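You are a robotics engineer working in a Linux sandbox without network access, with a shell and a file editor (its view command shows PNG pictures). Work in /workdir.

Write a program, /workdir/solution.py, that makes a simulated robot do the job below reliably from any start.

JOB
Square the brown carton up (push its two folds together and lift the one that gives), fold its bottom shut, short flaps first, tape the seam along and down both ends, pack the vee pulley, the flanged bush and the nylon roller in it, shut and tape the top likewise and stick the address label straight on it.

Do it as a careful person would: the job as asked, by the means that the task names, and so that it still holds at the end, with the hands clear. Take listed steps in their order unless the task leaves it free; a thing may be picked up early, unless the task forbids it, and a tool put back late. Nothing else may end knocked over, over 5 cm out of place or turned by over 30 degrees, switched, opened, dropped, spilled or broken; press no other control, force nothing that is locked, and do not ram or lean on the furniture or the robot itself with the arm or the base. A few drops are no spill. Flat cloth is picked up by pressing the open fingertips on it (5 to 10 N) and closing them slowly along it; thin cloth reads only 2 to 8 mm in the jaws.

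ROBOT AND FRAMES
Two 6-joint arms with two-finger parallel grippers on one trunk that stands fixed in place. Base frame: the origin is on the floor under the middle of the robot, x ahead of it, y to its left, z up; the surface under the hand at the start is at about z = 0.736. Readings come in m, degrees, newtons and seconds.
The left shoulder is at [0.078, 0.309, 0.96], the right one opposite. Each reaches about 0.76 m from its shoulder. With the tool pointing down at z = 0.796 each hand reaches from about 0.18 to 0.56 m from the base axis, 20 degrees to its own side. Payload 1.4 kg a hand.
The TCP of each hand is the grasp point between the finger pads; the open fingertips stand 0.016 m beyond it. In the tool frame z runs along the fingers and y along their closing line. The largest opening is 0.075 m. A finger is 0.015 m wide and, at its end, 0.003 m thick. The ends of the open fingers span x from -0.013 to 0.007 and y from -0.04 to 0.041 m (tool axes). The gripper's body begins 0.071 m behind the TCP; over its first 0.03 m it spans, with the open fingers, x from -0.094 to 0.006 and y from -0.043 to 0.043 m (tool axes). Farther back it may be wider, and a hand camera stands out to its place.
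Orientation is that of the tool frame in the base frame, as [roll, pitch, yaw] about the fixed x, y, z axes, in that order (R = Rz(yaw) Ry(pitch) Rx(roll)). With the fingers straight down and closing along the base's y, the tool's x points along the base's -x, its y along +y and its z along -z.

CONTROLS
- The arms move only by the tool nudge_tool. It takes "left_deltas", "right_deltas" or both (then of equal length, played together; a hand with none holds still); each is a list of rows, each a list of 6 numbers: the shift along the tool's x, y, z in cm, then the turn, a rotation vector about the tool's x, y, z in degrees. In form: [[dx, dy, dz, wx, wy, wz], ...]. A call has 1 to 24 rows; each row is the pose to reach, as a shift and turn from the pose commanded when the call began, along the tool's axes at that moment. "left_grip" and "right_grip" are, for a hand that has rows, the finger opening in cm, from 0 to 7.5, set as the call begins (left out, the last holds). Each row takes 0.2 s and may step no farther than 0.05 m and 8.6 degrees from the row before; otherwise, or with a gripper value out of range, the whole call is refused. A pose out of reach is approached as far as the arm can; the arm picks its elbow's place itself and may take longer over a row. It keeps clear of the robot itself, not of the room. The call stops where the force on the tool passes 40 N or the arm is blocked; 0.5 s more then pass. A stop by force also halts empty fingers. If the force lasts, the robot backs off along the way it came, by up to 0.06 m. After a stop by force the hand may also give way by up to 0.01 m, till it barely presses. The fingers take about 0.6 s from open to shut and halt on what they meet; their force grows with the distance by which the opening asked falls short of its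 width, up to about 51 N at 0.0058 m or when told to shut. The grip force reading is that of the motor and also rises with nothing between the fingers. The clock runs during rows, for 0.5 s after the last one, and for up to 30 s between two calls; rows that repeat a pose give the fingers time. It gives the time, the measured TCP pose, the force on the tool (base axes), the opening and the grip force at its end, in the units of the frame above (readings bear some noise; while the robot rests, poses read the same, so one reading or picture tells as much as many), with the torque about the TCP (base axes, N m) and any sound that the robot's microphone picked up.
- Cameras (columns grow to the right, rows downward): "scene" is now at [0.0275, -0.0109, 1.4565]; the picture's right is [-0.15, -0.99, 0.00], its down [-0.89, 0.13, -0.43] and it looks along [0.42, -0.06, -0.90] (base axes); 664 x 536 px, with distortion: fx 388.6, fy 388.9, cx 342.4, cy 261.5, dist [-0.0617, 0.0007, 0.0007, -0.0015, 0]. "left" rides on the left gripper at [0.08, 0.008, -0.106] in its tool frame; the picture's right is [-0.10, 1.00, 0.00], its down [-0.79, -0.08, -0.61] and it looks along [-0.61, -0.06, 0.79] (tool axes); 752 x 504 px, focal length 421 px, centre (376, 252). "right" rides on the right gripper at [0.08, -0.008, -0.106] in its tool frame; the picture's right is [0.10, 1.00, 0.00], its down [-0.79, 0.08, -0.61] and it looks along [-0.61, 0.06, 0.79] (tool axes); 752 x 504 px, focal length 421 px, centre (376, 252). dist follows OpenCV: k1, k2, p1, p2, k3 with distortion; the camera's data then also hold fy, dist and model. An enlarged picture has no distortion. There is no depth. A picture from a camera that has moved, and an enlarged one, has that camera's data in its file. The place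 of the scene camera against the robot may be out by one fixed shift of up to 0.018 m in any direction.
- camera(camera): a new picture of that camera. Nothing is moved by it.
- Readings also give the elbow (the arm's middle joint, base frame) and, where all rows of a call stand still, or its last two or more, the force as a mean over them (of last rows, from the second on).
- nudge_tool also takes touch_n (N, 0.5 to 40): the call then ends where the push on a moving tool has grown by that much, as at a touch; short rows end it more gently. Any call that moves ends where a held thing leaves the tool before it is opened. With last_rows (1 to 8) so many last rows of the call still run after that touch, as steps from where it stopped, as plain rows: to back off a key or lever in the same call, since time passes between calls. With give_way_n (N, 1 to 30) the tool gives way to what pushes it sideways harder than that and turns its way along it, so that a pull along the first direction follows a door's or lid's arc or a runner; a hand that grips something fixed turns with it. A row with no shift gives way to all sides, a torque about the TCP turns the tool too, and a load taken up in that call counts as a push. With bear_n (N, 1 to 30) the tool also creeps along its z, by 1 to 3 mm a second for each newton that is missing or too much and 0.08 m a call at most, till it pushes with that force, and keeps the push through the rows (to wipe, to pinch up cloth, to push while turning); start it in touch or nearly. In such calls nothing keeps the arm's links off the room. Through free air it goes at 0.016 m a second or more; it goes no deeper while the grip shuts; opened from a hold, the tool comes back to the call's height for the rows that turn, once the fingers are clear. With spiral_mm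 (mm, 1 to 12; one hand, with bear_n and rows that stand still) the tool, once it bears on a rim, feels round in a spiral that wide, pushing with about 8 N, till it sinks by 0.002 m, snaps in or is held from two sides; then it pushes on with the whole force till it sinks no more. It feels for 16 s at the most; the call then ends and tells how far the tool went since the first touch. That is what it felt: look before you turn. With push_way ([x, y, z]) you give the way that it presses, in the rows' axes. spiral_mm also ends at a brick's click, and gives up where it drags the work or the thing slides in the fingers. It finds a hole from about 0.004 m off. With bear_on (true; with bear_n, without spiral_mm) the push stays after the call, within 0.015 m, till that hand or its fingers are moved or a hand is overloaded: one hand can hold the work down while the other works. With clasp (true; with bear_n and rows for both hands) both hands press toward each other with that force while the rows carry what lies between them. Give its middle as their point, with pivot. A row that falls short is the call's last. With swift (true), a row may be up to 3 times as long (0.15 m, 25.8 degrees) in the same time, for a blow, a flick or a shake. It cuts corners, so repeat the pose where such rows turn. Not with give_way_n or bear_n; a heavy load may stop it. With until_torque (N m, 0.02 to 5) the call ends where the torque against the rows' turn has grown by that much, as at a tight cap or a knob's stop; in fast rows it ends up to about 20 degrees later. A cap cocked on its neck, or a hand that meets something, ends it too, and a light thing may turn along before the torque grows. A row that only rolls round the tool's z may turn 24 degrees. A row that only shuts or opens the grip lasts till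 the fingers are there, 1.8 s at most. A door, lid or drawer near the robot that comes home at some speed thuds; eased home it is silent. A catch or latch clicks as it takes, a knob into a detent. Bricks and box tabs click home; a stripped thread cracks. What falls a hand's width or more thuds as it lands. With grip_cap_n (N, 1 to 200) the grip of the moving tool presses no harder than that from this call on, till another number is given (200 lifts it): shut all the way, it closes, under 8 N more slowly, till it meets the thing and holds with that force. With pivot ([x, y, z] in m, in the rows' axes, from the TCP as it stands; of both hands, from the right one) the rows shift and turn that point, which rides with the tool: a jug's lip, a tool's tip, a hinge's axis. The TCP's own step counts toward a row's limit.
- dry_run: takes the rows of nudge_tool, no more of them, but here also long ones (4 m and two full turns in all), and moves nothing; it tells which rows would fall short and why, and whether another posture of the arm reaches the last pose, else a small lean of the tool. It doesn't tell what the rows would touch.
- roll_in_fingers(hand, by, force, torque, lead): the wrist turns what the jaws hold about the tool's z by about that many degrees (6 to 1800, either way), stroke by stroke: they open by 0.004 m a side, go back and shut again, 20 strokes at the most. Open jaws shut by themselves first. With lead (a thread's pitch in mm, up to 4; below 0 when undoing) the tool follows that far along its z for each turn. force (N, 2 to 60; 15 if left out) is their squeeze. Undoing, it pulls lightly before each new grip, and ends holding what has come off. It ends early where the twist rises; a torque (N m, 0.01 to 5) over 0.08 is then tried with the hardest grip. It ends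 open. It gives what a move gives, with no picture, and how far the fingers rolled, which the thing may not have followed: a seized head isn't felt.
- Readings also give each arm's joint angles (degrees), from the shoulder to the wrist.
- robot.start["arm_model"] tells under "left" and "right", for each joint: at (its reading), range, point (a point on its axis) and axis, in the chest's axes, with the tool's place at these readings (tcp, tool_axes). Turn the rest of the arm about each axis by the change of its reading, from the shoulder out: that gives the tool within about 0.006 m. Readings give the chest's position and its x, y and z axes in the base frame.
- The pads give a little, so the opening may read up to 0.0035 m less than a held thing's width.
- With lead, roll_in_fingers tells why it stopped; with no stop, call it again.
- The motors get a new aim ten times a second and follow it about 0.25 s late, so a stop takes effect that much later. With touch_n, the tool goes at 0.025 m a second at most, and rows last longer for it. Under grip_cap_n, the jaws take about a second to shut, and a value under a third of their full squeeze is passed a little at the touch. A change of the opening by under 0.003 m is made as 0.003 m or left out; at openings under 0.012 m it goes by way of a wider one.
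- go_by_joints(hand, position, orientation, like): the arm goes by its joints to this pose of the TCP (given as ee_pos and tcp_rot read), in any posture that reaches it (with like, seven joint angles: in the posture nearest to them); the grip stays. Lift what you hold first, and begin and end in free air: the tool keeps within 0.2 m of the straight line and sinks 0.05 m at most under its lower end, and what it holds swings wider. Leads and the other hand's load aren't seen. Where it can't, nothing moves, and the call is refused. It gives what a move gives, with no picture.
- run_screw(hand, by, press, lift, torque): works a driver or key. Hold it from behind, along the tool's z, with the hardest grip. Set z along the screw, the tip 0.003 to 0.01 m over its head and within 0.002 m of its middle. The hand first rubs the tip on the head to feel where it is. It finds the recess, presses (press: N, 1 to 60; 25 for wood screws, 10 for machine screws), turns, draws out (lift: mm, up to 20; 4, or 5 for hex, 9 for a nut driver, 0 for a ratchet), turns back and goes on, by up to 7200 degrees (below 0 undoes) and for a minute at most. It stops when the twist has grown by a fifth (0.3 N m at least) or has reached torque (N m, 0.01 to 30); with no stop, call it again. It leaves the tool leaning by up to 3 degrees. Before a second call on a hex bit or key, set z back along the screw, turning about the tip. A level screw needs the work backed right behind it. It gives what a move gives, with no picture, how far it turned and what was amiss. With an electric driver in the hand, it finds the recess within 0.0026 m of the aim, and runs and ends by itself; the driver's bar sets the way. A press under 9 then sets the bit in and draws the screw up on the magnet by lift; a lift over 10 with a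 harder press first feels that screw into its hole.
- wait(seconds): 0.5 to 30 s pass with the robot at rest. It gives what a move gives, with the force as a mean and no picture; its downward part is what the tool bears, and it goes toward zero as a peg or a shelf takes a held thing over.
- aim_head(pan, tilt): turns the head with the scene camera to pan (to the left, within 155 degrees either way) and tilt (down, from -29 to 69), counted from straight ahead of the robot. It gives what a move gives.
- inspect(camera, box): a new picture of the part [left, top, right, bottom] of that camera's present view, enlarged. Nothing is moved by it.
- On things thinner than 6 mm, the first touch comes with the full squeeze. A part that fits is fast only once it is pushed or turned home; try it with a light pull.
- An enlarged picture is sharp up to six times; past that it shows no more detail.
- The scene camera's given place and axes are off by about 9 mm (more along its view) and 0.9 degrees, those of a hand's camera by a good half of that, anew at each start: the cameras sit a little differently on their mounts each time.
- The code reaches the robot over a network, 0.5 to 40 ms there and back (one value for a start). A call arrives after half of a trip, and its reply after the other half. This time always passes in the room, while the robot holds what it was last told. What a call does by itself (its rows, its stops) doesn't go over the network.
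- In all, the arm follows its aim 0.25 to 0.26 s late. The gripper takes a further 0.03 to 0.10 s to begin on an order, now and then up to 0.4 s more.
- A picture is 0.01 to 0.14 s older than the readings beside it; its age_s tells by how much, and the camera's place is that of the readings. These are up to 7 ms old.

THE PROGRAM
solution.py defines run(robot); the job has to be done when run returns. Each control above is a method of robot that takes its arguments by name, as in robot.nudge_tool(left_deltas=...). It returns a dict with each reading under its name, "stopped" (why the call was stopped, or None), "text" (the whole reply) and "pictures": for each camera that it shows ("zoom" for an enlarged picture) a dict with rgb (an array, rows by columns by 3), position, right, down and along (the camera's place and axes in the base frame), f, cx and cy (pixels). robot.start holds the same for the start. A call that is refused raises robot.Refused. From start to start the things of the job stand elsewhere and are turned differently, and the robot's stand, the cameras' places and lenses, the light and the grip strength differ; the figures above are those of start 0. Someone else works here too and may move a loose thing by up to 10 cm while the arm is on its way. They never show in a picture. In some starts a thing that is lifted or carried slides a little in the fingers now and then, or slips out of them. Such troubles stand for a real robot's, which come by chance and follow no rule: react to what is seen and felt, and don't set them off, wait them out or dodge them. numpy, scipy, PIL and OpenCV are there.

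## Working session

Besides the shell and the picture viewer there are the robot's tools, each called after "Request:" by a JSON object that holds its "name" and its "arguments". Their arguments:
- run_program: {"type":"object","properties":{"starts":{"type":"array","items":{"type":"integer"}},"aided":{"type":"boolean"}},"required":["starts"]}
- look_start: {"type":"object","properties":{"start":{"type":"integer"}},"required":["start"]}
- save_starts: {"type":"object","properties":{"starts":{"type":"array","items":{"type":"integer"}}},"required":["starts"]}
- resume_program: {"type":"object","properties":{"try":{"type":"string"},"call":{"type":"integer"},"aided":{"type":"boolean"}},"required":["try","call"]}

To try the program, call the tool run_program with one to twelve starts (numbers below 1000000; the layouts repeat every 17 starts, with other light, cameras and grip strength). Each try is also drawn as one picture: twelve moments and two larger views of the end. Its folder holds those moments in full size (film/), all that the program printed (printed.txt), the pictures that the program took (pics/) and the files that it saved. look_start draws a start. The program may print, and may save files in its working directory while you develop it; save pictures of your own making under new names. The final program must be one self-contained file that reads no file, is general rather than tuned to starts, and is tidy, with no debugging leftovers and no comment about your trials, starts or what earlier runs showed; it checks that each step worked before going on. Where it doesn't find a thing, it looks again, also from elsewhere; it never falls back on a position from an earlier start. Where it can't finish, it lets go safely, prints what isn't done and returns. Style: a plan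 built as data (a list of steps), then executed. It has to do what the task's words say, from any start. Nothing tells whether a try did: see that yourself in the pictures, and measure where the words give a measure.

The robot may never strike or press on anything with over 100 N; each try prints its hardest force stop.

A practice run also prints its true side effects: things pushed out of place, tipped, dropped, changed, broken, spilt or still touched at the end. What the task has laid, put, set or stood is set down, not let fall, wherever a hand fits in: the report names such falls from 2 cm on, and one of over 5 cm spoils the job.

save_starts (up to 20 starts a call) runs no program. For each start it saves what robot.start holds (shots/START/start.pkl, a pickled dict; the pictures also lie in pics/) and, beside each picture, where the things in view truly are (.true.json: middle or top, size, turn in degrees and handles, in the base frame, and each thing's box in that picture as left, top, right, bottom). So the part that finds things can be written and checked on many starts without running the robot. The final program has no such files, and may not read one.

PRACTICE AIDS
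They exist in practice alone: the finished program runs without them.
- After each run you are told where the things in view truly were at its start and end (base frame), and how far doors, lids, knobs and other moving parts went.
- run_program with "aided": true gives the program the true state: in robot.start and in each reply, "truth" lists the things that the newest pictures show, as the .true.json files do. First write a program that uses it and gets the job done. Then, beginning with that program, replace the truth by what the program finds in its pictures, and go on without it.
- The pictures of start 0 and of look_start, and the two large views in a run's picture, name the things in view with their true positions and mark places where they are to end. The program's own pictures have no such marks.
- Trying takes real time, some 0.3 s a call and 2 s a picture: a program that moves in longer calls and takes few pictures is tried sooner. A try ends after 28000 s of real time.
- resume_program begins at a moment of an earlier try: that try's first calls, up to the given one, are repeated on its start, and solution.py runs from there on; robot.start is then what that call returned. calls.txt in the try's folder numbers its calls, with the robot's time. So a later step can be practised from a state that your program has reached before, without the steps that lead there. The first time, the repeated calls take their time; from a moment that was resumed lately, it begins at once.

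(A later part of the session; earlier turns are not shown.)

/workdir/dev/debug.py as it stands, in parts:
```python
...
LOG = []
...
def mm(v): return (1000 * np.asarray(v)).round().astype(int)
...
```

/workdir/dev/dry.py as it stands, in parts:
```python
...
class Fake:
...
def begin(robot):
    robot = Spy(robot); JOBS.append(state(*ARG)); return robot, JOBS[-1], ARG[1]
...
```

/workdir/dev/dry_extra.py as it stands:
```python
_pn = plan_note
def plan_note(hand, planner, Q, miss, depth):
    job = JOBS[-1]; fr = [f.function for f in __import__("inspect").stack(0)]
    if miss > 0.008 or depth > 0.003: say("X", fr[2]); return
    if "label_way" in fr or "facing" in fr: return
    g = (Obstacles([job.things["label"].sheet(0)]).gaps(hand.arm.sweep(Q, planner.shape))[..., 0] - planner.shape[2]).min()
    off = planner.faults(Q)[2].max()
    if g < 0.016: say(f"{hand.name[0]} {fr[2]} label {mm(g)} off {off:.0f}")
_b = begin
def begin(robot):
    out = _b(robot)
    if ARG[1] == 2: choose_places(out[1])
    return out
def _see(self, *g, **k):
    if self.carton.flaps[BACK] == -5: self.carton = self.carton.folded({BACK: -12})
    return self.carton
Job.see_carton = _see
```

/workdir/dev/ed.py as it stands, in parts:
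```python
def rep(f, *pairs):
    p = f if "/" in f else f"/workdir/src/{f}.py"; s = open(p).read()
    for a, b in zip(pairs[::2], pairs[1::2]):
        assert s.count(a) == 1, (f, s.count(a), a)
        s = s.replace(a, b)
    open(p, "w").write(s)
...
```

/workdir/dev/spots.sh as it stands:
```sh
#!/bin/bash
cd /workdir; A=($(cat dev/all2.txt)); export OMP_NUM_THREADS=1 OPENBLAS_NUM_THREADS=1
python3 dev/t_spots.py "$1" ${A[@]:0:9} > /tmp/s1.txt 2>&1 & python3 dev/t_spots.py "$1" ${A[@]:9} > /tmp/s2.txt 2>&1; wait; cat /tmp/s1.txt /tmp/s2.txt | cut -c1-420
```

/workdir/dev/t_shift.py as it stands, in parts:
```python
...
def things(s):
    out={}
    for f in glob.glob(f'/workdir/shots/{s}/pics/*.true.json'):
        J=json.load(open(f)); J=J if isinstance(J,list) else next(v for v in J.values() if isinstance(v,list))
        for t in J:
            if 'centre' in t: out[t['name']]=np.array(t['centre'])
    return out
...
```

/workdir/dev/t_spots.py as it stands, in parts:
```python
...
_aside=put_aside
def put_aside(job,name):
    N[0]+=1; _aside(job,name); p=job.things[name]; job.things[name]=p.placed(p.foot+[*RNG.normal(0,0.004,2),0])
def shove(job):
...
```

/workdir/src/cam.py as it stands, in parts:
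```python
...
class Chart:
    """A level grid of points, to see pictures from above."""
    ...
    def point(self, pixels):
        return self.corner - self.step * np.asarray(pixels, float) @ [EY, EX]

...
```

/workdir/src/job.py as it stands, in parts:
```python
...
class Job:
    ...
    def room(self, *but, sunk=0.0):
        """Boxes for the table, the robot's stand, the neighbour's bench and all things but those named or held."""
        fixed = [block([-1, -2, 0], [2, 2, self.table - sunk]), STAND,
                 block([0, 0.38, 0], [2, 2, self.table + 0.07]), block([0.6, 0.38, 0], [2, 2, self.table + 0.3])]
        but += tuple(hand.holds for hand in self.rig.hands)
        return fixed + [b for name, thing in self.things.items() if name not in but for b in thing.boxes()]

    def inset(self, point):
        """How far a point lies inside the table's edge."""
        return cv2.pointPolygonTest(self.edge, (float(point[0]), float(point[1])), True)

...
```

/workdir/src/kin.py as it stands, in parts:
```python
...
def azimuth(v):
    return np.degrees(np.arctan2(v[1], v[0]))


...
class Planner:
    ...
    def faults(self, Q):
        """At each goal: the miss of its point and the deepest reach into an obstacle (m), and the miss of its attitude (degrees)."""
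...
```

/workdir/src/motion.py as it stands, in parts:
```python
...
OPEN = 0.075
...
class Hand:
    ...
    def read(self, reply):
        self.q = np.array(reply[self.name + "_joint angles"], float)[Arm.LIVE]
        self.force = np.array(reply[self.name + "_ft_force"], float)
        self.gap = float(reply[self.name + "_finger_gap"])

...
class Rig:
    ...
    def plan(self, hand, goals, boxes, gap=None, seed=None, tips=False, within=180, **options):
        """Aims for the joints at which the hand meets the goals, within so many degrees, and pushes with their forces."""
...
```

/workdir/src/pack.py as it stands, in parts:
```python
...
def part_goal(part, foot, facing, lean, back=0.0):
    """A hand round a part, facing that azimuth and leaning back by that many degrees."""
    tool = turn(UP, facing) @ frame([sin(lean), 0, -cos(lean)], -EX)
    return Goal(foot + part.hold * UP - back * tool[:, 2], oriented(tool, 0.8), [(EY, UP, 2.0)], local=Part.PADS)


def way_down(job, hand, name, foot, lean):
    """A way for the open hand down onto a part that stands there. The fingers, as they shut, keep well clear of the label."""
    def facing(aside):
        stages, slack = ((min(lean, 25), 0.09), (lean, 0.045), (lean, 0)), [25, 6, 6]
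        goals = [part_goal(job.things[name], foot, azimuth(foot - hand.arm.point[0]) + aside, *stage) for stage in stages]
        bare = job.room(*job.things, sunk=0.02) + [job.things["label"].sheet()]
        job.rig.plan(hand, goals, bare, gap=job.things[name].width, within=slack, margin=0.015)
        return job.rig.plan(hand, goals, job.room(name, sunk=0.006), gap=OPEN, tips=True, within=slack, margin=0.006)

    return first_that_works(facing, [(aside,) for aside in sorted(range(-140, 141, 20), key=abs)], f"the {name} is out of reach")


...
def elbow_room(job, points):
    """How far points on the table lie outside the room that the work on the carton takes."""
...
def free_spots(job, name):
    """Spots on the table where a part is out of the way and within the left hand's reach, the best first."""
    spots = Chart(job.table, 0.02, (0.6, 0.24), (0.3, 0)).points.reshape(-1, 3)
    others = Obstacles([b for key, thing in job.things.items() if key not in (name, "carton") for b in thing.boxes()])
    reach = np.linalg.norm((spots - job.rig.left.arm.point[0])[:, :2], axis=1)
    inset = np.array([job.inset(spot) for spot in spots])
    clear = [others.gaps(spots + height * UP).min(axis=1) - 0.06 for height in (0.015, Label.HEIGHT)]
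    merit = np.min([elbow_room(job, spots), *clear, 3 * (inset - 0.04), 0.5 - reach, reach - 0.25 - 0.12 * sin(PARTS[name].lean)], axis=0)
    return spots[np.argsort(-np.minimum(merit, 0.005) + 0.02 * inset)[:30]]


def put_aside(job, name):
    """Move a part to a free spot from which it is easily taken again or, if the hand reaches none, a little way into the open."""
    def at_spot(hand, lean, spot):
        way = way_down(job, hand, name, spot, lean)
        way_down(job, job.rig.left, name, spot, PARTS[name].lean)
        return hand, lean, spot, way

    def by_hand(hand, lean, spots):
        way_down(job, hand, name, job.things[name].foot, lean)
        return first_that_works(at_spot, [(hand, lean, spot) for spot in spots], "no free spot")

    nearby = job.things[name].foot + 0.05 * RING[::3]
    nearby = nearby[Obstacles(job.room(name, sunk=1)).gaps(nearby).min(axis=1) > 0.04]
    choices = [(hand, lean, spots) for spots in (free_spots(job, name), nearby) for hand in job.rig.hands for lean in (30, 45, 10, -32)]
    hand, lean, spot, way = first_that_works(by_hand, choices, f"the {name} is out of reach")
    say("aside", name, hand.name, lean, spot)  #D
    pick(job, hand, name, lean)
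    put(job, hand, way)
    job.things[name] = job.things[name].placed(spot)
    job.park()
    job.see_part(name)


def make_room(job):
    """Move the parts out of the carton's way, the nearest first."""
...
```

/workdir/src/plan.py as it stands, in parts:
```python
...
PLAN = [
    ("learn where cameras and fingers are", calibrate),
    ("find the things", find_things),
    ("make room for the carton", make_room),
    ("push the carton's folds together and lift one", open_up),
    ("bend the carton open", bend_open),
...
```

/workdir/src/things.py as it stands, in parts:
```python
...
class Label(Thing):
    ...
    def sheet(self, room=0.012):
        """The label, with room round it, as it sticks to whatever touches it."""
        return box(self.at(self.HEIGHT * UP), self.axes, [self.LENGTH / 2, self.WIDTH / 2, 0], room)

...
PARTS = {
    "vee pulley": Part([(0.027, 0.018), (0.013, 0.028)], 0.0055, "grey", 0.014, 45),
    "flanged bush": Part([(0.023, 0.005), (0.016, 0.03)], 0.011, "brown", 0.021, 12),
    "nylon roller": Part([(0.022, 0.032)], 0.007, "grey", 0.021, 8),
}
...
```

```bash
cd /workdir && awk '/== 2 /,/== 3 /' runs/126_start3009/say.txt | cut -c1-170 | grep -v "^[0-9]* see" ; awk '/== 15 /,0' runs/126_start3009/say.txt | cut -c1-200 | head -90
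```

```text
97 == 2 make room for the carton t=132
99 aside nylon roller left 30 [0.46  0.28  0.745]
105 gap 0.0429
117 aside vee pulley left 30 [0.56  0.28  0.745]
124 gap 0.0531
125 ! nudge_tool stopped=stopped in row 6 (left hand): the held thing left the tool; the commanded pose is now the  {}
127 at failure None gaps 0 75 lag [0 0 0] [0 0 0]
128 FAILED a thing has slipped out of the fingers <- make_room put_aside pick follow play
137 aside vee pulley left 30 [0.56  0.28  0.745]
144 gap 0.0531
158 aside flanged bush left 30 [0.36  0.28  0.745]
165 gap 0.0314
175 == 3 push the carton's folds together and lift one t=238
450 == 15 pack the vee pulley t=868
452 see carton a=0.96 s=0.95 [ 0.41  -0.108  0.795] az=-45 nz=0 th=90 [  0   0   0 -61]
454 see vee pulley a=0.76 s=0.51 [0.562 0.272 0.745] 0
454 aside vee pulley left 30 [0.56  0.28  0.745]
457 see vee pulley a=0.96 s=0.54 [0.563 0.274 0.745] 0
460 gap 0.0528
470 see vee pulley a=0.75 s=0.51 [0.562 0.277 0.745] 0
470 at failure None gaps 67 75 lag [-2  0 -1] [ 1  2 -2]
471 FAILED the vee pulley is out of reach <- pack pick way_down first_that_works
475 see carton a=0.96 s=0.95 [ 0.41  -0.108  0.795] az=-45 nz=0 th=90 [  0   0   0 -61]
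477 see vee pulley a=0.75 s=0.49 [0.562 0.277 0.745] 0
477 aside vee pulley left 30 [0.56  0.28  0.745]
481 see vee pulley a=0.97 s=0.56 [0.563 0.281 0.745] 0
484 gap 0.0528
494 see vee pulley a=0.77 s=0.51 [0.562 0.276 0.745] 0
494 at failure None gaps 67 75 lag [ 2  0 -1] [ 0 -1  1]
495 FAILED the vee pulley is out of reach <- pack pick way_down first_that_works
499 see carton a=0.96 s=0.95 [ 0.41  -0.108  0.795] az=-45 nz=0 th=90 [  0   0   0 -61]
501 see vee pulley a=0.75 s=0.51 [0.562 0.276 0.745] 0
501 aside vee pulley left 30 [0.56  0.28  0.745]
505 see vee pulley a=0.97 s=0.56 [0.562 0.278 0.745] 0
508 gap 0.0528
518 see vee pulley a=0.74 s=0.51 [0.562 0.277 0.745] 0
518 at failure None gaps 67 75 lag [ 1 -1 -1] [ 0 -1  1]
519 FAILED the vee pulley is out of reach <- pack pick way_down first_that_works
523 see carton a=0.96 s=0.95 [ 0.41  -0.108  0.795] az=-45 nz=0 th=90 [  0   0   0 -61]
525 see vee pulley a=0.74 s=0.52 [0.562 0.277 0.745] 0
525 aside vee pulley left 30 [0.56  0.28  0.745]
529 see vee pulley a=0.97 s=0.54 [0.563 0.279 0.745] 0
532 gap 0.0528
542 see vee pulley a=0.75 s=0.50 [0.563 0.277 0.745] 0
542 at failure None gaps 67 75 lag [ 1 -1  0] [0 0 0]
543 FAILED the vee pulley is out of reach <- pack pick way_down first_that_works
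547 see carton a=0.96 s=0.95 [ 0.41  -0.108  0.795] az=-45 nz=0 th=90 [  0   0   0 -61]
549 see vee pulley a=0.76 s=0.50 [0.563 0.277 0.745] 0
549 aside vee pulley left 30 [0.56  0.28  0.745]
553 see vee pulley a=0.98 s=0.55 [0.564 0.28  0.745] 0
556 gap 0.0528
566 see vee pulley a=0.76 s=0.51 [0.562 0.276 0.745] 0
566 at failure None gaps 67 75 lag [ 0  0 -1] [0 0 0]
567 FAILED the vee pulley is out of reach <- pack pick way_down first_that_works
571 see carton a=0.96 s=0.95 [ 0.41  -0.108  0.795] az=-45 nz=0 th=90 [  0   0   0 -61]
573 see vee pulley a=0.74 s=0.51 [0.562 0.276 0.745] 0
573 aside vee pulley left 30 [0.56  0.28  0.745]
577 see vee pulley a=0.96 s=0.53 [0.563 0.28  0.745] 0
580 gap 0.0531
590 see vee pulley a=0.75 s=0.53 [0.564 0.274 0.745] 0
590 at failure None gaps 67 75 lag [-1  0 -1] [0 0 0]
591 FAILED the vee pulley is out of reach <- pack pick way_down first_that_works
595 see carton a=0.96 s=0.95 [ 0.41  -0.108  0.795] az=-45 nz=0 th=90 [  0   0   0 -61]
597 see vee pulley a=0.73 s=0.52 [0.564 0.274 0.745] 0
597 aside vee pulley left 30 [0.56  0.28  0.745]
601 see vee pulley a=0.97 s=0.55 [0.565 0.277 0.745] 0
604 gap 0.0531
614 see vee pulley a=0.73 s=0.51 [0.563 0.275 0.745] 0
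614 at failure None gaps 67 75 lag [-1 -2  0] [0 0 0]
615 FAILED the vee pulley is out of reach <- pack pick way_down first_that_works
619 see carton a=0.98 s=0.95 [ 0.41  -0.108  0.795] az=-45 nz=0 th=90 [  0   0   0 -61]
621 see vee pulley a=0.74 s=0.51 [0.563 0.275 0.745] 0
621 aside vee pulley left 30 [0.56  0.28  0.745]
625 see vee pulley a=0.98 s=0.53 [0.564 0.278 0.745] 0
628 gap 0.0531
638 see vee pulley a=0.73 s=0.53 [0.562 0.277 0.745] 0
638 at failure None gaps 67 75 lag [0 1 0] [0 0 0]
639 FAILED the vee pulley is out of reach <- pack pick way_down first_that_works
```

```bash
cd /workdir && cat > dev/t_3009.py <<'E'
import sys; sys.argv=sys.argv[:1]
exec(open("/workdir/dev/dry.py").read())
ARG="126_3009",15
_,job,_=begin(Fake())
print({k:(getattr(t,'foot',None)) for k,t in job.things.items()}, job.table)
hand=job.rig.left; name="vee pulley"; lean=45
def plan_note(hand, planner, Q, miss, depth):
    m,d,a=planner.faults(Q); print('   ',mm(m),mm(d),a.round(1),Q[-1].round(),end='')
print(hand.arm.range)
for foot in (job.things[name].foot, np.array([0.56,0.28,job.table])):
  for aside in (-40,-20,-10,0,10,20,40):
    print(aside,end='')
    stages, slack = ((min(lean, 25), 0.09), (lean, 0.045), (lean, 0)), [25, 6, 6]
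    goals = [part_goal(job.things[name], foot, azimuth(foot - hand.arm.point[0]) + aside, *stage) for stage in stages]
    bare = job.room(*job.things, sunk=0.02) + [job.things["label"].sheet()]
    for f in (lambda: job.rig.plan(hand, goals, bare, gap=job.things[name].width, within=slack, margin=0.015), lambda: job.rig.plan(hand, goals, job.room(name, sunk=0.006), gap=OPEN, tips=True, within=slack, margin=0.006)):
        try: f(); print(' OK',end='')
        except Failed: print(' --',end='')
    print()
E
python3 dev/t_3009.py; sed -n '/class Planner/,/class Router/p' src/kin.py
```

```text
{'leaflet': array([ 0.574, -0.18 ,  0.745]), 'carton': None, 'gun': array([ 0.415, -0.549,  0.745]), 'label': array([0.459, 0.154, 0.745]), 'vee pulley': array([0.562, 0.272, 0.745]), 'flanged bush': array([0.359, 0.281, 0.745]), 'nylon roller': array([0.459, 0.279, 0.745])} 0.7452561570557298
[[-148.  173.]
 [ -88.  118.]
 [  20.  175.]
 [ -88.   88.]
 [   2.  178.]
 [-118.  118.]]
-40    [0 0 0] [-24 -13 -13] [ 0.1 14.1 12.5] [ -1.  44. 105.  -7.  68. -25.] --    [0 0 0] [-24  -5  -4] [ 0.1 10.6  8.9] [ -3.  44. 107. -13.  61. -27.] --
-20    [0 0 0] [-53 -18 -24] [0.2 0.2 0. ] [  0.  43. 108. -13.  73. -17.] OK    [0 0 1] [-31 -18  -3] [0.2 0.2 8.9] [ -3.  44. 109. -16.  62. -24.] --
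-10    [0 0 0] [-56 -29 -22] [0.2 0.2 0. ] [  2.  42. 111. -16.  82.  -8.] OK    [0 0 1] [-23  -6  -1] [ 0.2  0.2 11.8] [ -2.  43. 111. -18.  67. -16.] --
0    [0 0 0] [-48 -16 -17] [0.2 0.2 0. ] [  4.  42. 111. -18.  90.   0.] OK    [0 1 2] [-17  -4  -1] [ 0.2  6.1 18.3] [ -2.  43. 112. -21.  69. -12.] --
10    [0 1 0] [-43 -12 -16] [0.2 7.3 0. ] [  7.  42. 111. -16.  99.   9.] --    [0 2 2] [-12   0  -1] [ 0.2 15.7 25.4] [ -1.  43. 113. -22.  71.  -9.] --
20    [0 1 0] [-40 -11 -15] [ 0.1 15.1  0.5] [  9.  43. 108. -12. 107.  18.] --    [0 3 1] [-11   5  -3] [ 0.  21.5 21.4] [ 5. 51. 81. 26. 98. 22.] --
40    [0 1 1] [-43 -13 -13] [ 0.  20.8 10.3] [ 10.  44. 105.  -8. 114.  28.] --    [0 1 1] [-13  -2  -2] [ 0.  19.2 25.2] [  6.  54.  74.  35. 101.  33.] --
-40    [0 0 0] [-18 -13 -13] [ 0.1 14.1 14.9] [ -1.  43. 106.  -9.  70. -23.] --    [0 0 0] [-18  -5  -4] [ 0.1 10.6 11.4] [ -3.  44. 107. -10.  66. -25.] --
-20    [0 0 0] [-48 -15 -24] [0.2 1.  0. ] [ -1.  43. 109. -14.  73. -17.] OK    [0 0 0] [-37 -12  -4] [0.2 0.2 4.8] [ -3.  43. 110. -15.  67. -21.] OK
-10    [0 0 0] [-60 -28 -29] [0.2 0.2 0. ] [  1.  42. 111. -17.  82.  -8.] OK    [0 0 1] [-29 -12  -2] [0.2 0.2 8.2] [ -2.  43. 112. -19.  72. -14.] --
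0    [0 0 0] [-54 -22 -23] [0.2 0.2 0. ] [  4.  42. 112. -18.  90.   0.] OK    [0 0 1] [-22  -5  -2] [ 0.2  2.6 13.2] [ -1.  42. 113. -20.  75.  -9.] --
10    [0 0 0] [-48 -14 -21] [0.2 3.1 0. ] [  6.  42. 111. -17.  99.   9.] OK    [0 1 2] [-17  -2  -2] [ 0.2  7.6 19.9] [ -1.  42. 113. -21.  77.  -6.] --
20    [0 1 0] [-44 -11 -21] [ 0.1 11.1  0.1] [  8.  42. 109. -13. 107.  18.] --    [0 3 2] [-13   3   0] [ 0.2 15.1 26.2] [ -0.  42. 114. -22.  80.  -2.] --
40    [0 1 0] [-46 -13 -14] [ 0.  20.8  5.8] [ 11.  44. 107. -11. 120.  31.] --    [0 1 1] [-13  -2  -3] [ 0.  19.2 25.6] [  5.  55.  73.  37. 102.  36.] --
class Planner:
    """Finds joint angles for a list of goals by least squares."""

    MARGIN = 0.008
    JOINT_ROOM = np.array([6, 6, 8, 7, 9, 5])

    def __init__(self, arm, shape, goals, boxes, smooth=0.03, margin=MARGIN):
        self.arm, self.shape, self.goals, self.smooth, self.margin = arm, shape, goals, smooth, margin
        self.obstacles = Obstacles(boxes)

    def terms(self, q, goal):
        """Misses (mm) at one goal, and how they change with each joint (per degree)."""
        chain = p, R, points, axes, _ = self.arm.chain(q)
        mm, at = np.radians(1000), p + R @ goal.local
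        misses, rows = [1000 * goal.weight * (at - goal.point)], [mm * goal.weight * cross(axes, at - points).T]
        for own, way, weight in goal.along:
            misses.append(np.degrees(weight) * (R @ own - way))
            rows.append(weight * cross(axes, R @ own).T)
        for own, way, weight in goal.across:
            misses.append([np.degrees(weight) * (R @ own) @ way])
            rows.append([weight * cross(axes, R @ own) @ way])
        centres = self.arm.cover(chain, self.shape)
        dist, away = self.obstacles.distance(centres)
        depth = self.shape[2] + self.margin - dist
        hit = depth > 0
        if hit.any():
            moves = np.einsum("bji,bi->bj", cross(axes, centres[hit, None] - points), away[hit])
            misses.append(1500 * depth[hit])
            rows.append(-1.5 * mm * moves * (np.arange(6) <= self.shape[0][hit, None]))
        beyond = q - np.clip(q, self.arm.range[:, 0] + self.JOINT_ROOM, self.arm.range[:, 1] - self.JOINT_ROOM)
        return np.concatenate(misses + [4 * beyond]), np.vstack(rows + [4 * np.diag(beyond != 0)])

    def system(self, Q, which):
        n = len(Q)
        D = np.kron(np.diff(np.eye(n), axis=0), np.eye(6)) * self.smooth
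        H = D.T @ D
        g = H @ Q.ravel()
        cost = g @ Q.ravel()
        for i, k in enumerate(which):
            r, J = self.terms(Q[i], self.goals[k])
            H[6 * i:6 * i + 6, 6 * i:6 * i + 6] += J.T @ J
            g[6 * i:6 * i + 6] += J.T @ r
            cost += r @ r
        return cost, H, g

    def refine(self, Q, which=None, rounds=60):
        which = range(len(Q)) if which is None else which
        Q, damping = np.array(Q, float), 0.3
        cost, H, g = self.system(Q, which)
        for _ in range(rounds):
            step = np.linalg.solve(H + damping * np.eye(len(g)), -g).reshape(Q.shape)
            moved = np.clip(Q + step, self.arm.range[:, 0] + 2, self.arm.range[:, 1] - 2)
            got = self.system(moved, which)
            if got[0] < cost:
                done = cost - got[0] < 1e-4 * cost + 1e-3 and damping < 0.01
                Q, (cost, H, g), damping = moved, got, damping / 4
                if done:
                    break
            else:
                damping = damping * 6 + 1e-4
                if damping > 1e4:
                    break
        return Q, cost

    def solve(self, seed=None):
        """Best joint angles for all goals, from the seed or else from several postures that face the middle goal."""
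        n = len(self.goals)
        if seed is None:
            first = n // 2
            facing = azimuth(self.goals[first].point - self.arm.point[0]) * self.arm.axis[0][2]
            seeds = [[facing, 20, 110, 10, 90, roll] for roll in (0, 80, -80)]
        else:
            first, seeds = 0, [seed]
        tried, best = [], None
        for q in seeds:
            Q = np.zeros((n, 6))
            Q[first] = self.refine([q], [first])[0][0]
            if any(np.abs(Q[first] - other).max() < 5 for other in tried):
                continue
            tried.append(Q[first].copy())
            for k in list(range(first + 1, n)) + list(range(first - 1, -1, -1)):
                Q[k] = self.refine([Q[k - 1 if k > first else k + 1]], [k], 15)[0][0]
            got = self.refine(Q)
            if best is None or got[1] < best[1]:
                best = got
        return best

    def faults(self, Q):
        """At each goal: the miss of its point and the deepest reach into an obstacle (m), and the miss of its attitude (degrees)."""
        faults = []
        for q, goal in zip(Q, self.goals):
            chain = p, R, *_ = self.arm.chain(q)
            depth = (self.shape[2] - self.obstacles.distance(self.arm.cover(chain, self.shape))[0]).max()
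            askew = np.degrees(np.arccos(min([1] + [R @ own @ way for own, way, _ in goal.along])))
            faults.append([np.linalg.norm(p + R @ goal.local - goal.point), depth, askew])
        return np.transpose(faults)
```

View /workdir/runs/126_start3009/film.png

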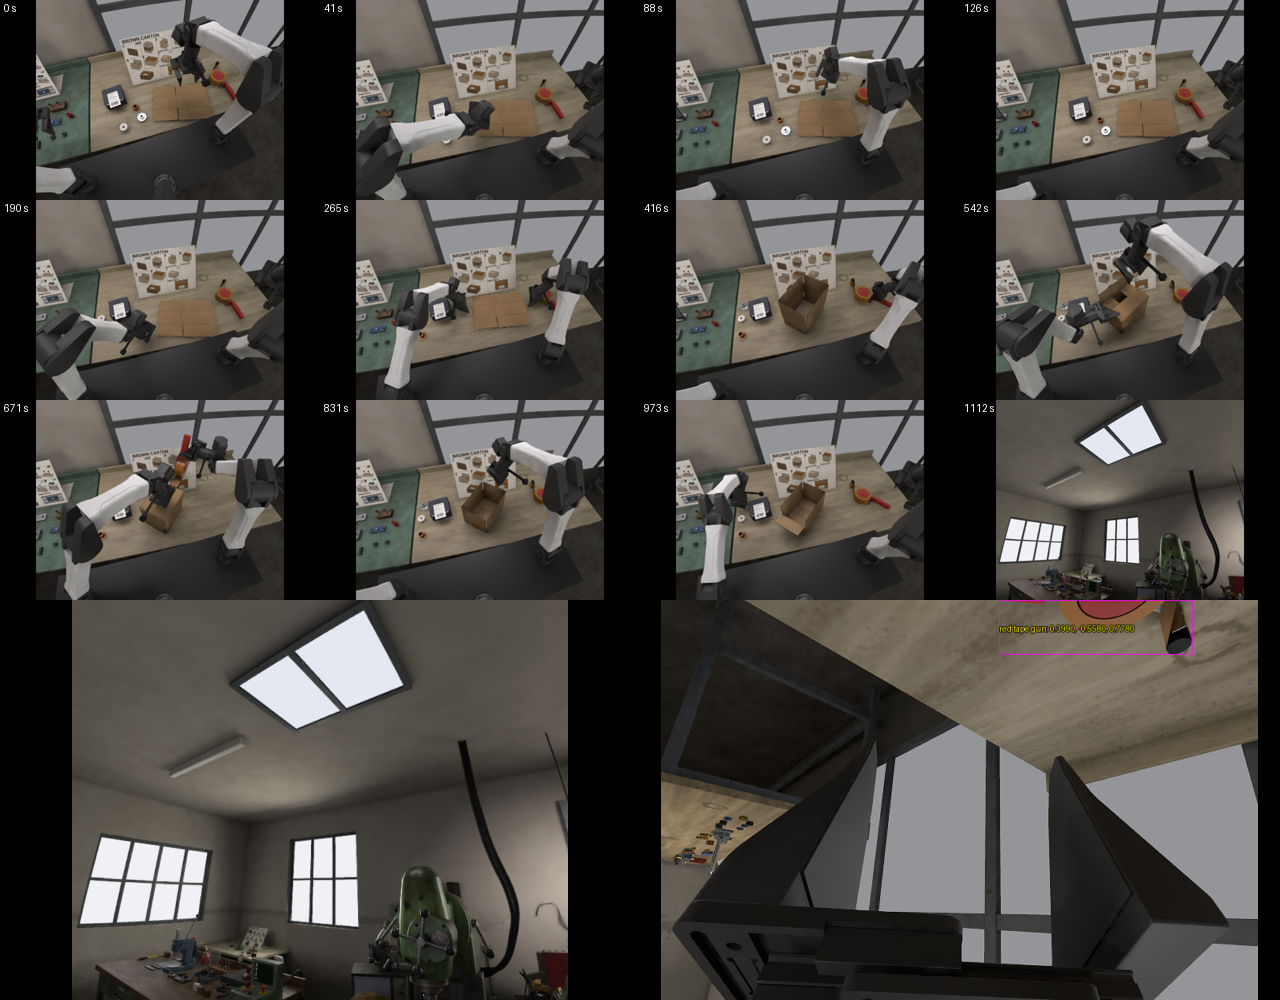

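```bash
cd /workdir && cat dev/ed.py && python3 - <<'E'
exec(open("dev/ed.py").read())
rep("pack", '''def way_down(job, hand, name, foot, lean):
    """A way for the open hand down onto a part that stands there. The fingers, as they shut, keep well clear of the label."""
''', '''def way_down(job, hand, name, foot, lean, spare=0.0):
    """A way for the open hand down onto a part that stands there, with so much room to spare.

    The fingers, as they shut, keep well clear of the label.
    """
''',
'''        bare = job.room(*job.things, sunk=0.02) + [job.things["label"].sheet()]
        job.rig.plan(hand, goals, bare, gap=job.things[name].width, within=slack, margin=0.015)
        return job.rig.plan(hand, goals, job.room(name, sunk=0.006), gap=OPEN, tips=True, within=slack, margin=0.006)
''', '''        bare = job.room(*job.things, sunk=0.02 + spare) + [job.things["label"].sheet()]
        job.rig.plan(hand, goals, bare, gap=job.things[name].width, within=slack, margin=0.015 + spare)
        return job.rig.plan(hand, goals, job.room(name, sunk=0.006 + spare), gap=OPEN, tips=True, within=slack, margin=0.006 + spare)
''',
'''    """Spots on the table where a part is out of the way and within the left hand's reach, the best first."""
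    spots = Chart(job.table, 0.02, (0.6, 0.24), (0.3, 0)).points.reshape(-1, 3)
''', '''    """Other spots on the table where a part is out of the way and within the left hand's reach, the best first."""
    spots = Chart(job.table, 0.02, (0.6, 0.24), (0.3, 0)).points.reshape(-1, 3)
    spots = spots[np.linalg.norm(spots - job.things[name].foot, axis=1) > 0.015]
''',
'''    def at_spot(hand, lean, spot):
        way = way_down(job, hand, name, spot, lean)
        way_down(job, job.rig.left, name, spot, PARTS[name].lean)
        return hand, lean, spot, way
''', '''    def at_spot(hand, lean, spot, spare):
        way_down(job, job.rig.left, name, spot, PARTS[name].lean, spare)
        return hand, lean, spot, way_down(job, hand, name, spot, lean)
''',
'''[(hand, lean, spot) for spot in spots], "no free spot")''', '''[(hand, lean, spot, spare) for spare in (0.012, 0) for spot in spots], "no free spot")''')
E
cat dev/all2.txt; cat > dev/t_3009b.py <<'E'
import sys; ARGS=sys.argv[1:]; sys.argv=sys.argv[:1]
exec(open("/workdir/dev/dry.py").read())
plan_note=lambda *a: None
for r in ARGS:
    ARG=r,2; LOG.clear(); t=time.time()
    _,job,_=begin(Fake()); 
    try: make_room(job)
    except Failed as e: print(e)
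    print(r, f"{time.time()-t:.0f}s", [(n.split()[1], job.things[n].foot[:2].round(2).tolist(), round(1000*elbow_room(job,job.things[n].foot)), round(1000*job.inset(job.things[n].foot))) for n in PARTS], sum('aside' in l for l in LOG), flush=True)
E
export OMP_NUM_THREADS=1; python3 dev/t_3009b.py 125_3009 126_3009 $(cat dev/all2.txt)
```

```text
def rep(f, *pairs):
    p = f if "/" in f else f"/workdir/src/{f}.py"; s = open(p).read()
    for a, b in zip(pairs[::2], pairs[1::2]):
        assert s.count(a) == 1, (f, s.count(a), a)
        s = s.replace(a, b)
    open(p, "w").write(s)
def cut(f, start, end, new):
    p = f"/workdir/src/{f}.py"; s = open(p).read(); a = s.index(start); b = s.index(end, a) if end else len(s)
    open(p, "w").write(s[:a] + new + s[b:])
96_34 96_35 96_36 97_37 97_38 97_39 97_40 97_41 97_42 100_43 100_44 100_45 100_46 111_114 100_47 100_48 95_32 105_49 96_33125_3009 3s [('pulley', [0.38, 0.24], 109, 97), ('bush', [0.32, 0.16], 14, 110), ('roller', [0.44, 0.28], 161, 57)] 3
126_3009 2s [('pulley', [0.38, 0.24], 109, 97), ('bush', [0.32, 0.16], 14, 110), ('roller', [0.46, 0.28], 164, 56)] 3
96_34 5s [('pulley', [0.42, 0.28], 160, 59), ('bush', [0.32, 0.16], 14, 111), ('roller', [0.34, 0.28], 136, 58)] 3
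96_35 1s [('pulley', [0.38, 0.18], 25, 81), ('bush', [0.46, 0.3], 149, 90), ('roller', [0.36, 0.3], 134, 56)] 3
96_36 0s [('pulley', [0.54, 0.3], 162, 93), ('bush', [0.53, 0.15], 13, 245), ('roller', [0.32, 0.22], 49, 55)] 2
97_37 0s [('pulley', [0.49, 0.16], 23, 194), ('bush', [0.36, 0.16], 9, 122), ('roller', [0.54, 0.3], 170, 56)] 1
97_38 0s [('pulley', [0.38, 0.2], 58, 118), ('bush', [0.44, 0.28], 148, 42), ('roller', [0.54, 0.28], 167, 56)] 2
97_39 1s [('pulley', [0.38, 0.16], 14, 125), ('bush', [0.48, 0.3], 158, 52), ('roller', [0.38, 0.3], 144, 43)] 3
97_40 0s [('pulley', [0.4, 0.3], 167, 96), ('bush', [0.44, 0.17], 44, 173), ('roller', [0.32, 0.16], 9, 54)] 2
97_41 0s [('pulley', [0.4, 0.3], 144, 84), ('bush', [0.54, 0.23], 97, 155), ('roller', [0.34, 0.22], 52, 52)] 2
97_42 1s [('pulley', [0.44, 0.3], 162, 72), ('bush', [0.34, 0.17], 15, 103), ('roller', [0.34, 0.3], 141, 70)] 2
100_43 0s [('pulley', [0.4, 0.3], 116, 50), ('bush', [0.42, 0.2], 23, 73), ('roller', [0.5, 0.3], 115, 82)] 2
100_44 1s [('pulley', [0.54, 0.3], 162, 100), ('bush', [0.32, 0.18], 10, 45), ('roller', [0.34, 0.28], 111, 66)] 3
100_45 1s [('pulley', [0.54, 0.26], 156, 58), ('bush', [0.34, 0.26], 111, 52), ('roller', [0.44, 0.26], 135, 55)] 3
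100_46 5s [('pulley', [0.5, 0.15], 27, 187), ('bush', [0.34, 0.28], 126, 46), ('roller', [0.32, 0.18], 24, 54)] 2
111_114 6s [('pulley', [0.5, 0.15], 27, 187), ('bush', [0.34, 0.28], 126, 46), ('roller', [0.32, 0.18], 24, 55)] 2
100_47 6s [('pulley', [0.34, 0.16], -7, 120), ('bush', [0.36, 0.3], 134, 92), ('roller', [0.44, 0.3], 148, 98)] 4
100_48 2s [('pulley', [0.4, 0.3], 144, 67), ('bush', [0.32, 0.18], 10, 94), ('roller', [0.5, 0.3], 153, 76)] 3
95_32 0s [('pulley', [0.4, 0.24], 129, 97), ('bush', [0.48, 0.3], 201, 42), ('roller', [0.34, 0.16], 29, 94)] 2
105_49 1s [('pulley', [0.54, 0.22], 43, 126), ('bush', [0.48, 0.3], 114, 42), ('roller', [0.38, 0.22], 34, 42)] 3
96_33 0s [('pulley', [0.46, 0.26], 123, 49), ('bush', [0.53, 0.15], 32, 162), ('roller', [0.38, 0.22], 69, 92)] 1
```

```bash
cd /workdir && python3 - <<'E'
exec(open("dev/ed.py").read())
rep("pack", '''def put_aside(job, name):
    """Move a part to a free spot from which it is easily taken again or, if the hand reaches none, a little way into the open."""
''', '''def put_aside(job, name, spares=(0,)):
    """Move a part to a free spot where it can be taken again with that room to spare or, if there is none, a little way into the open."""
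''', "for spare in (0.012, 0) for spot in spots]", "for spare in spares for spot in spots]",
'''        except Failed:
            put_aside(job, name)
''', '''        except Failed:
            put_aside(job, name, (0.015, 0.007, 0))
''')
rep("dev/t_spots.py", "def put_aside(job,name):", "def put_aside(job,name,*a):", "_aside(job,name);", "_aside(job,name,*a);")
E
cat > dev/t_3009c.py <<'E'
import sys; ARGS=sys.argv[1:]; sys.argv=sys.argv[:1]
exec(open("/workdir/dev/dry.py").read())
plan_note=lambda *a: None
ARG="126_3009",15; t=time.time()
_,job,_=begin(Fake())
for i in (15,16,17): PLAN[i][1](job,*PLAN[i][2:])
print(time.time()-t, LOG)
E
export OMP_NUM_THREADS=1; python3 dev/t_3009c.py; echo " 125_3009 126_3009" >> dev/all2.txt; timeout 560 dev/spots.sh "range(12)"
```

```text
9.956954002380371 ['0 aside vee pulley left 30 [0.32  0.12  0.745]', '4 gap 0.054', '17 gap 0.054', '30 gap 0.032', '43 gap 0.044']
96_34 3a/2s | 3a/2s | 3a/1s | 3a/1s | 3a/2s | 3a/2s | 3a/2s | 3a/2s | 2a/1s | 3a/2s | 2a/2s | 3a/2s
96_35 3a/1s | 3a/1s | 3a/1s | 3a/1s | 3a/1s | 3a/46s | 3a/1s | 3a/1s | 3a/1s | 3a/1s | 4a/10s | 3a/1s
96_36 2a/1s | 2a/1s | 2a/1s | 2a/1s | 2a/1s | 2a/1s | 2a/1s | 2a/1s | 2a/1s | 2a/1s | 3a/1s | 2a/1s
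97_37 1a/1s | 1a/1s | 1a/1s | 1a/1s | 1a/1s | 1a/1s | 1a/1s | 1a/2s | 1a/1s | 1a/1s | 1a/1s | 1a/1s
97_38 2a/1s | 2a/1s | 2a/1s | 2a/1s | 2a/1s | 3a/1s | 2a/1s | 2a/1s | 3a/2s | 2a/1s | 2a/1s | 2a/1s
97_39 3a/2s | 3a/2s | 3a/2s | 3a/2s | 3a/2s | 3a/2s | 3a/2s | 3a/2s | 3a/2s | 3a/2s | 3a/2s | 3a/2s
97_40 2a/1s | 2a/1s | 2a/1s | 2a/1s | 2a/1s | 2a/1s | 1a/1s | 1a/1s | 2a/1s | 2a/1s | 3a/1s | 2a/1s
97_41 2a/1s | 1a/1s | 1a/1s | 1a/1s | 1a/1s | 2a/1s | 2a/1s | 2a/1s | 2a/1s | 1a/1s | 2a/1s | 2a/1s
97_42 2a/1s | 2a/2s | 2a/2s | 2a/2s | 2a/2s | 2a/2s | 2a/1s | 2a/2s | 2a/2s | 2a/2s | 2a/18s | 2a/1s
100_43 2a/1s | 2a/1s | 2a/1s | 2a/1s | 2a/1s | 2a/1s | 2a/1s | 2a/1s | 2a/1s | 2a/1s | 2a/1s | 2a/1s
100_44 3a/1s | 6a/90s ['LOST pulley[ 0.67 -0.06] 15:vee pulley is out of reach'] | 3a/1s | 3a/1s | 3a/1s | 3a/1s | 3a/1s | 3a/2s | 3a/1s | 3a/1s | 3a/1s | 3a/1s
100_45 3a/1s | 3a/1s | 3a/1s | 3a/1s | 3a/1s | 3a/1s | 3a/1s | 3a/1s | 3a/1s | 3a/1s | 3a/1s | 3a/1s
100_46 2a/8s | 2a/6s | 2a/3s | 2a/6s | 1a/11s | 2a/4s | 2a/7s | 1a/11s | 2a/9s | 2a/7s | 2a/4s | 2a/9s
111_114 2a/4s | 2a/3s | 2a/6s | 2a/4s | 2a/3s | 2a/17s | 2a/4s | 2a/10s | 2a/7s | 2a/4s | 2a/1s | 2a/6s
100_47 3a/5s | 3a/7s | 3a/2s | 3a/6s | 3a/2s | 3a/5s | 3a/6s | 3a/2s | 3a/4s | 4a/9s | 4a/8s | 4a/3s
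100_48 3a/3s | 3a/2s | 3a/2s | 3a/2s | 3a/2s | 3a/2s | 3a/2s | 3a/1s | 3a/2s | 3a/2s | 3a/2s | 4a/7s
95_32 2a/1s | 2a/1s | 3a/2s | 2a/1s | 2a/1s | 2a/1s | 2a/1s | 2a/1s | 2a/1s | 2a/1s | 2a/1s | 2a/1s
105_49 2a/1s | 2a/1s | 3a/1s | 3a/1s | 3a/1s | 3a/1s | 3a/1s | 2a/1s | 3a/1s | 3a/1s | 3a/1s | 3a/1s
96_33 1a/1s | 1a/1s | 1a/1s | 1a/1s | 1a/1s | 1a/1s | 1a/1s | 1a/1s | 1a/1s | 1a/1s | 1a/1s | 1a/1s
Traceback (most recent call last):
  File "/workdir/dev/t_spots.py", line 24, in <module>
    if index==15: job.carton=job.upright.but(flaps=np.array([0.,0,0,-60])); job.carton=state(r,15).carton.but(centre=job.upright.centre*[1,1,0]+(job.table+0.05)*UP)
                                                                                       ~~~~~^^^^^^
  File "<string>", line 17, in state
KeyError: 15
```

```bash
cd /workdir && sed -i 's/ 125_3009//' dev/all2.txt && python3 dev/build.py 126_3009:15
```

```text
resume 126_start3009 call 450
```

Request:
{"name": "resume_program", "arguments": {"try": "126_start3009", "call": 450}}

```text
start 3009: the program ran to its end; ended at 1459 s after 288 calls; force stops 0; side effects: none; picture: runs/127_start3009/film.png
truly, at the start (base frame, m): vee pulley middle [0.318, 0.02, 0.763], turned -1.0 degrees; brown carton inside top [0.32, -0.159, 0.827], turned -105.0 degrees; flanged bush middle [0.392, 0.043, 0.764], turned -118.0 degrees; nylon roller middle [0.286, 0.132, 0.765], turned 162.0 degrees; address label middle [0.454, 0.148, 0.824], turned -85.0 degrees; top nut middle [0.36, 0.481, 0.756], turned 87.0 degrees; brown carton back wall middle [0.321, -0.315, 0.76], turned to 178.0 degrees (shut 90.0, open 0.0); die spring middle [0.463, 0.437, 0.774], turned -93.0 degrees; brown carton back bottom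 flap middle [0.238, -0.292, 0.76], turned to 0.0 degrees (shut 90.0, open 0.0); brown carton left wall middle [0.369, -0.142, 0.757], turned to 2.0 degrees (shut 90.0, open 0.0); brown carton front bottom flap middle [0.278, -0.148, 0.751], turned to 0.0 degrees (shut 90.0, open 0.0); brown carton left bottom flap middle [0.289, -0.12, 0.757], turned to 0.0 degrees (shut 90.0, open 0.0); brown carton back top flap middle [0.404, -0.338, 0.76], turned to 0.0 degrees (shut 90.0, open 0.0); brown carton front top flap middle [0.444, -0.194, 0.751], turned to 0.0 degrees (shut 90.0, open 0.0); brown carton left top flap middle [0.448, -0.164, 0.757], turned to 0.0 degrees (shut 90.0, open 0.0); strip guide middle [0.343, 0.637, 0.754], turned -87.0 degrees
truly, at the end (base frame, m): brown carton middle [0.34, -0.217, 0.799], turned 135.0 degrees; nylon roller middle [0.357, -0.131, 0.772], turned 130.0 degrees; address label middle [0.415, -0.139, 0.849], turned -137.0 degrees; die spring middle [0.463, 0.437, 0.774], turned -93.0 degrees; red tape gun middle [0.386, -0.553, 0.778], turned -1.0 degrees; backing plate middle [0.459, 0.557, 0.759], turned -96.0 degrees; headed punch middle [0.556, 0.497, 0.786], turned -93.0 degrees; headed punch middle [0.559, 0.547, 0.786], turned -93.0 degrees; punch block middle [0.557, 0.522, 0.763], turned -93.0 degrees; label feeder middle [0.487, 0.15, 0.786], turned -85.0 degrees; brown carton front top flap middle [0.367, -0.189, 0.847], turned to 90.2 degrees (shut 90.0, open 0.0); brown carton left top flap middle [0.44, -0.209, 0.843], turned to 90.0 degrees (shut 90.0, open 0.0)
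truly, parts that move: brown carton back wall turns from 90 (shut) to 0 (open) degrees: 178 at the start, 45 to 178 on the way, 91.7 at the end; brown carton back bottom flap turns from 90 (shut) to 0 (open) degrees: 0 at the start, -18.6 to 90.6 on the way, 90 at the end; brown carton left wall turns from 90 (shut) to 0 (open) degrees: 2 at the start, 2 to 135 on the way, 88.3 at the end; brown carton front bottom flap turns from 90 (shut) to 0 (open) degrees: 0 at the start, -0.4 to 90.5 on the way, 90 at the end; brown carton left bottom flap turns from 90 (shut) to 0 (open) degrees: 0 at the start, -6.9 to 157.7 on the way, 89.7 at the end; brown carton back top flap turns from 90 (shut) to 0 (open) degrees: 0 at the start, -1.2 to 90.3 on the way, 90.3 at the end; brown carton front top flap turns from 90 (shut) to 0 (open) degrees: 0 at the start, -8.8 to 90.3 on the way, 90.2 at the end; brown carton left top flap turns from 90 (shut) to 0 (open) degrees: 0 at the start, -1 to 139.8 on the way, 90 at the end
The carton is packed, taped and labelled.
```

```bash
cd /workdir && awk '/== 15 /,/== 18 /' runs/127_start3009/say.txt | cut -c1-160; python3 dev/build.py final && cp solution.py final_v6.py && wc -l solution.py && grep -nE 'truth|pickle|#D|#F|say\(|_note|globals' solution.py; awk 'length>140' solution.py | wc -l; diff final_v5.py final_v6.py
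```

```text
450 == 15 pack the vee pulley t=868
452 see carton a=0.96 s=0.95 [ 0.41  -0.108  0.795] az=-45 nz=0 th=90 [  0   0   0 -61]
454 see vee pulley a=0.77 s=0.50 [0.562 0.272 0.745] 0
454 aside vee pulley left 30 [0.32  0.12  0.745]
457 see vee pulley a=0.96 s=0.53 [0.563 0.274 0.745] 0
460 gap 0.0528
470 see vee pulley a=0.99 s=0.77 [0.322 0.118 0.745] 0
474 see vee pulley a=0.85 s=0.45 [0.32  0.119 0.745] 0
477 gap 0.0531
487 see carton a=0.97 s=0.95 [ 0.408 -0.106  0.795] az=-45 nz=0 th=90 [  0   0   0 -61]
489 see vee pulley a=0.98 s=0.76 [ 0.455 -0.159  0.752] 0
489 == 16 pack the flanged bush t=945
491 see carton a=0.98 s=0.95 [ 0.409 -0.107  0.795] az=-45 nz=0 th=90 [  0   0   0 -61]
493 see flanged bush a=0.88 s=0.04 [0.359 0.281 0.745] 0
497 see flanged bush a=0.89 s=0.01 [0.357 0.281 0.745] 0
500 gap 0.0314
510 see carton a=0.98 s=0.95 [ 0.408 -0.107  0.795] az=-45 nz=0 th=90 [  0   0   0 -61]
512 see flanged bush a=0.84 s=0.31 [ 0.407 -0.112  0.752] 0
512 == 17 pack the nylon roller t=981
514 see carton a=0.97 s=0.95 [ 0.408 -0.107  0.795] az=-45 nz=0 th=90 [  0   0   0 -61]
516 see nylon roller a=0.98 s=0.57 [0.46  0.279 0.745] 0
520 see nylon roller a=0.97 s=0.75 [0.458 0.281 0.745] 0
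523 gap 0.0442
533 see carton a=0.97 s=0.95 [ 0.408 -0.107  0.795] az=-45 nz=0 th=90 [  0   0   0 -61]
535 see nylon roller a=0.99 s=0.74 [ 0.374 -0.076  0.752] 0
535 == 18 fold the top's short flaps t=1015
2452 solution.py
0
2160,2161c2160,2164
< def way_down(job, hand, name, foot, lean):
<     """A way for the open hand down onto a part that stands there. The fingers, as they shut, keep well clear of the label."""
---
> def way_down(job, hand, name, foot, lean, spare=0.0):
>     """A way for the open hand down onto a part that stands there, with so much room to spare.
> 
>     The fingers, as they shut, keep well clear of the label.
>     """
2165,2167c2168,2170
<         bare = job.room(*job.things, sunk=0.02) + [job.things["label"].sheet()]
<         job.rig.plan(hand, goals, bare, gap=job.things[name].width, within=slack, margin=0.015)
<         return job.rig.plan(hand, goals, job.room(name, sunk=0.006), gap=OPEN, tips=True, within=slack, margin=0.006)
---
>         bare = job.room(*job.things, sunk=0.02 + spare) + [job.things["label"].sheet()]
>         job.rig.plan(hand, goals, bare, gap=job.things[name].width, within=slack, margin=0.015 + spare)
>         return job.rig.plan(hand, goals, job.room(name, sunk=0.006 + spare), gap=OPEN, tips=True, within=slack, margin=0.006 + spare)
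2219c2222
<     """Spots on the table where a part is out of the way and within the left hand's reach, the best first."""
---
>     """Other spots on the table where a part is out of the way and within the left hand's reach, the best first."""
2220a2224
>     spots = spots[np.linalg.norm(spots - job.things[name].foot, axis=1) > 0.015]
2229,2234c2233,2237
< def put_aside(job, name):
<     """Move a part to a free spot from which it is easily taken again or, if the hand reaches none, a little way into the open."""
<     def at_spot(hand, lean, spot):
<         way = way_down(job, hand, name, spot, lean)
<         way_down(job, job.rig.left, name, spot, PARTS[name].lean)
<         return hand, lean, spot, way
---
> def put_aside(job, name, spares=(0,)):
>     """Move a part to a free spot where it can be taken again with that room to spare or, if there is none, a little way into the open."""
>     def at_spot(hand, lean, spot, spare):
>         way_down(job, job.rig.left, name, spot, PARTS[name].lean, spare)
>         return hand, lean, spot, way_down(job, hand, name, spot, lean)
2238c2241
<         return first_that_works(at_spot, [(hand, lean, spot) for spot in spots], "no free spot")
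---
>         return first_that_works(at_spot, [(hand, lean, spot, spare) for spare in spares for spot in spots], "no free spot")
2281c2284
<             put_aside(job, name)
---
>             put_aside(job, name, (0.015, 0.007, 0))
```

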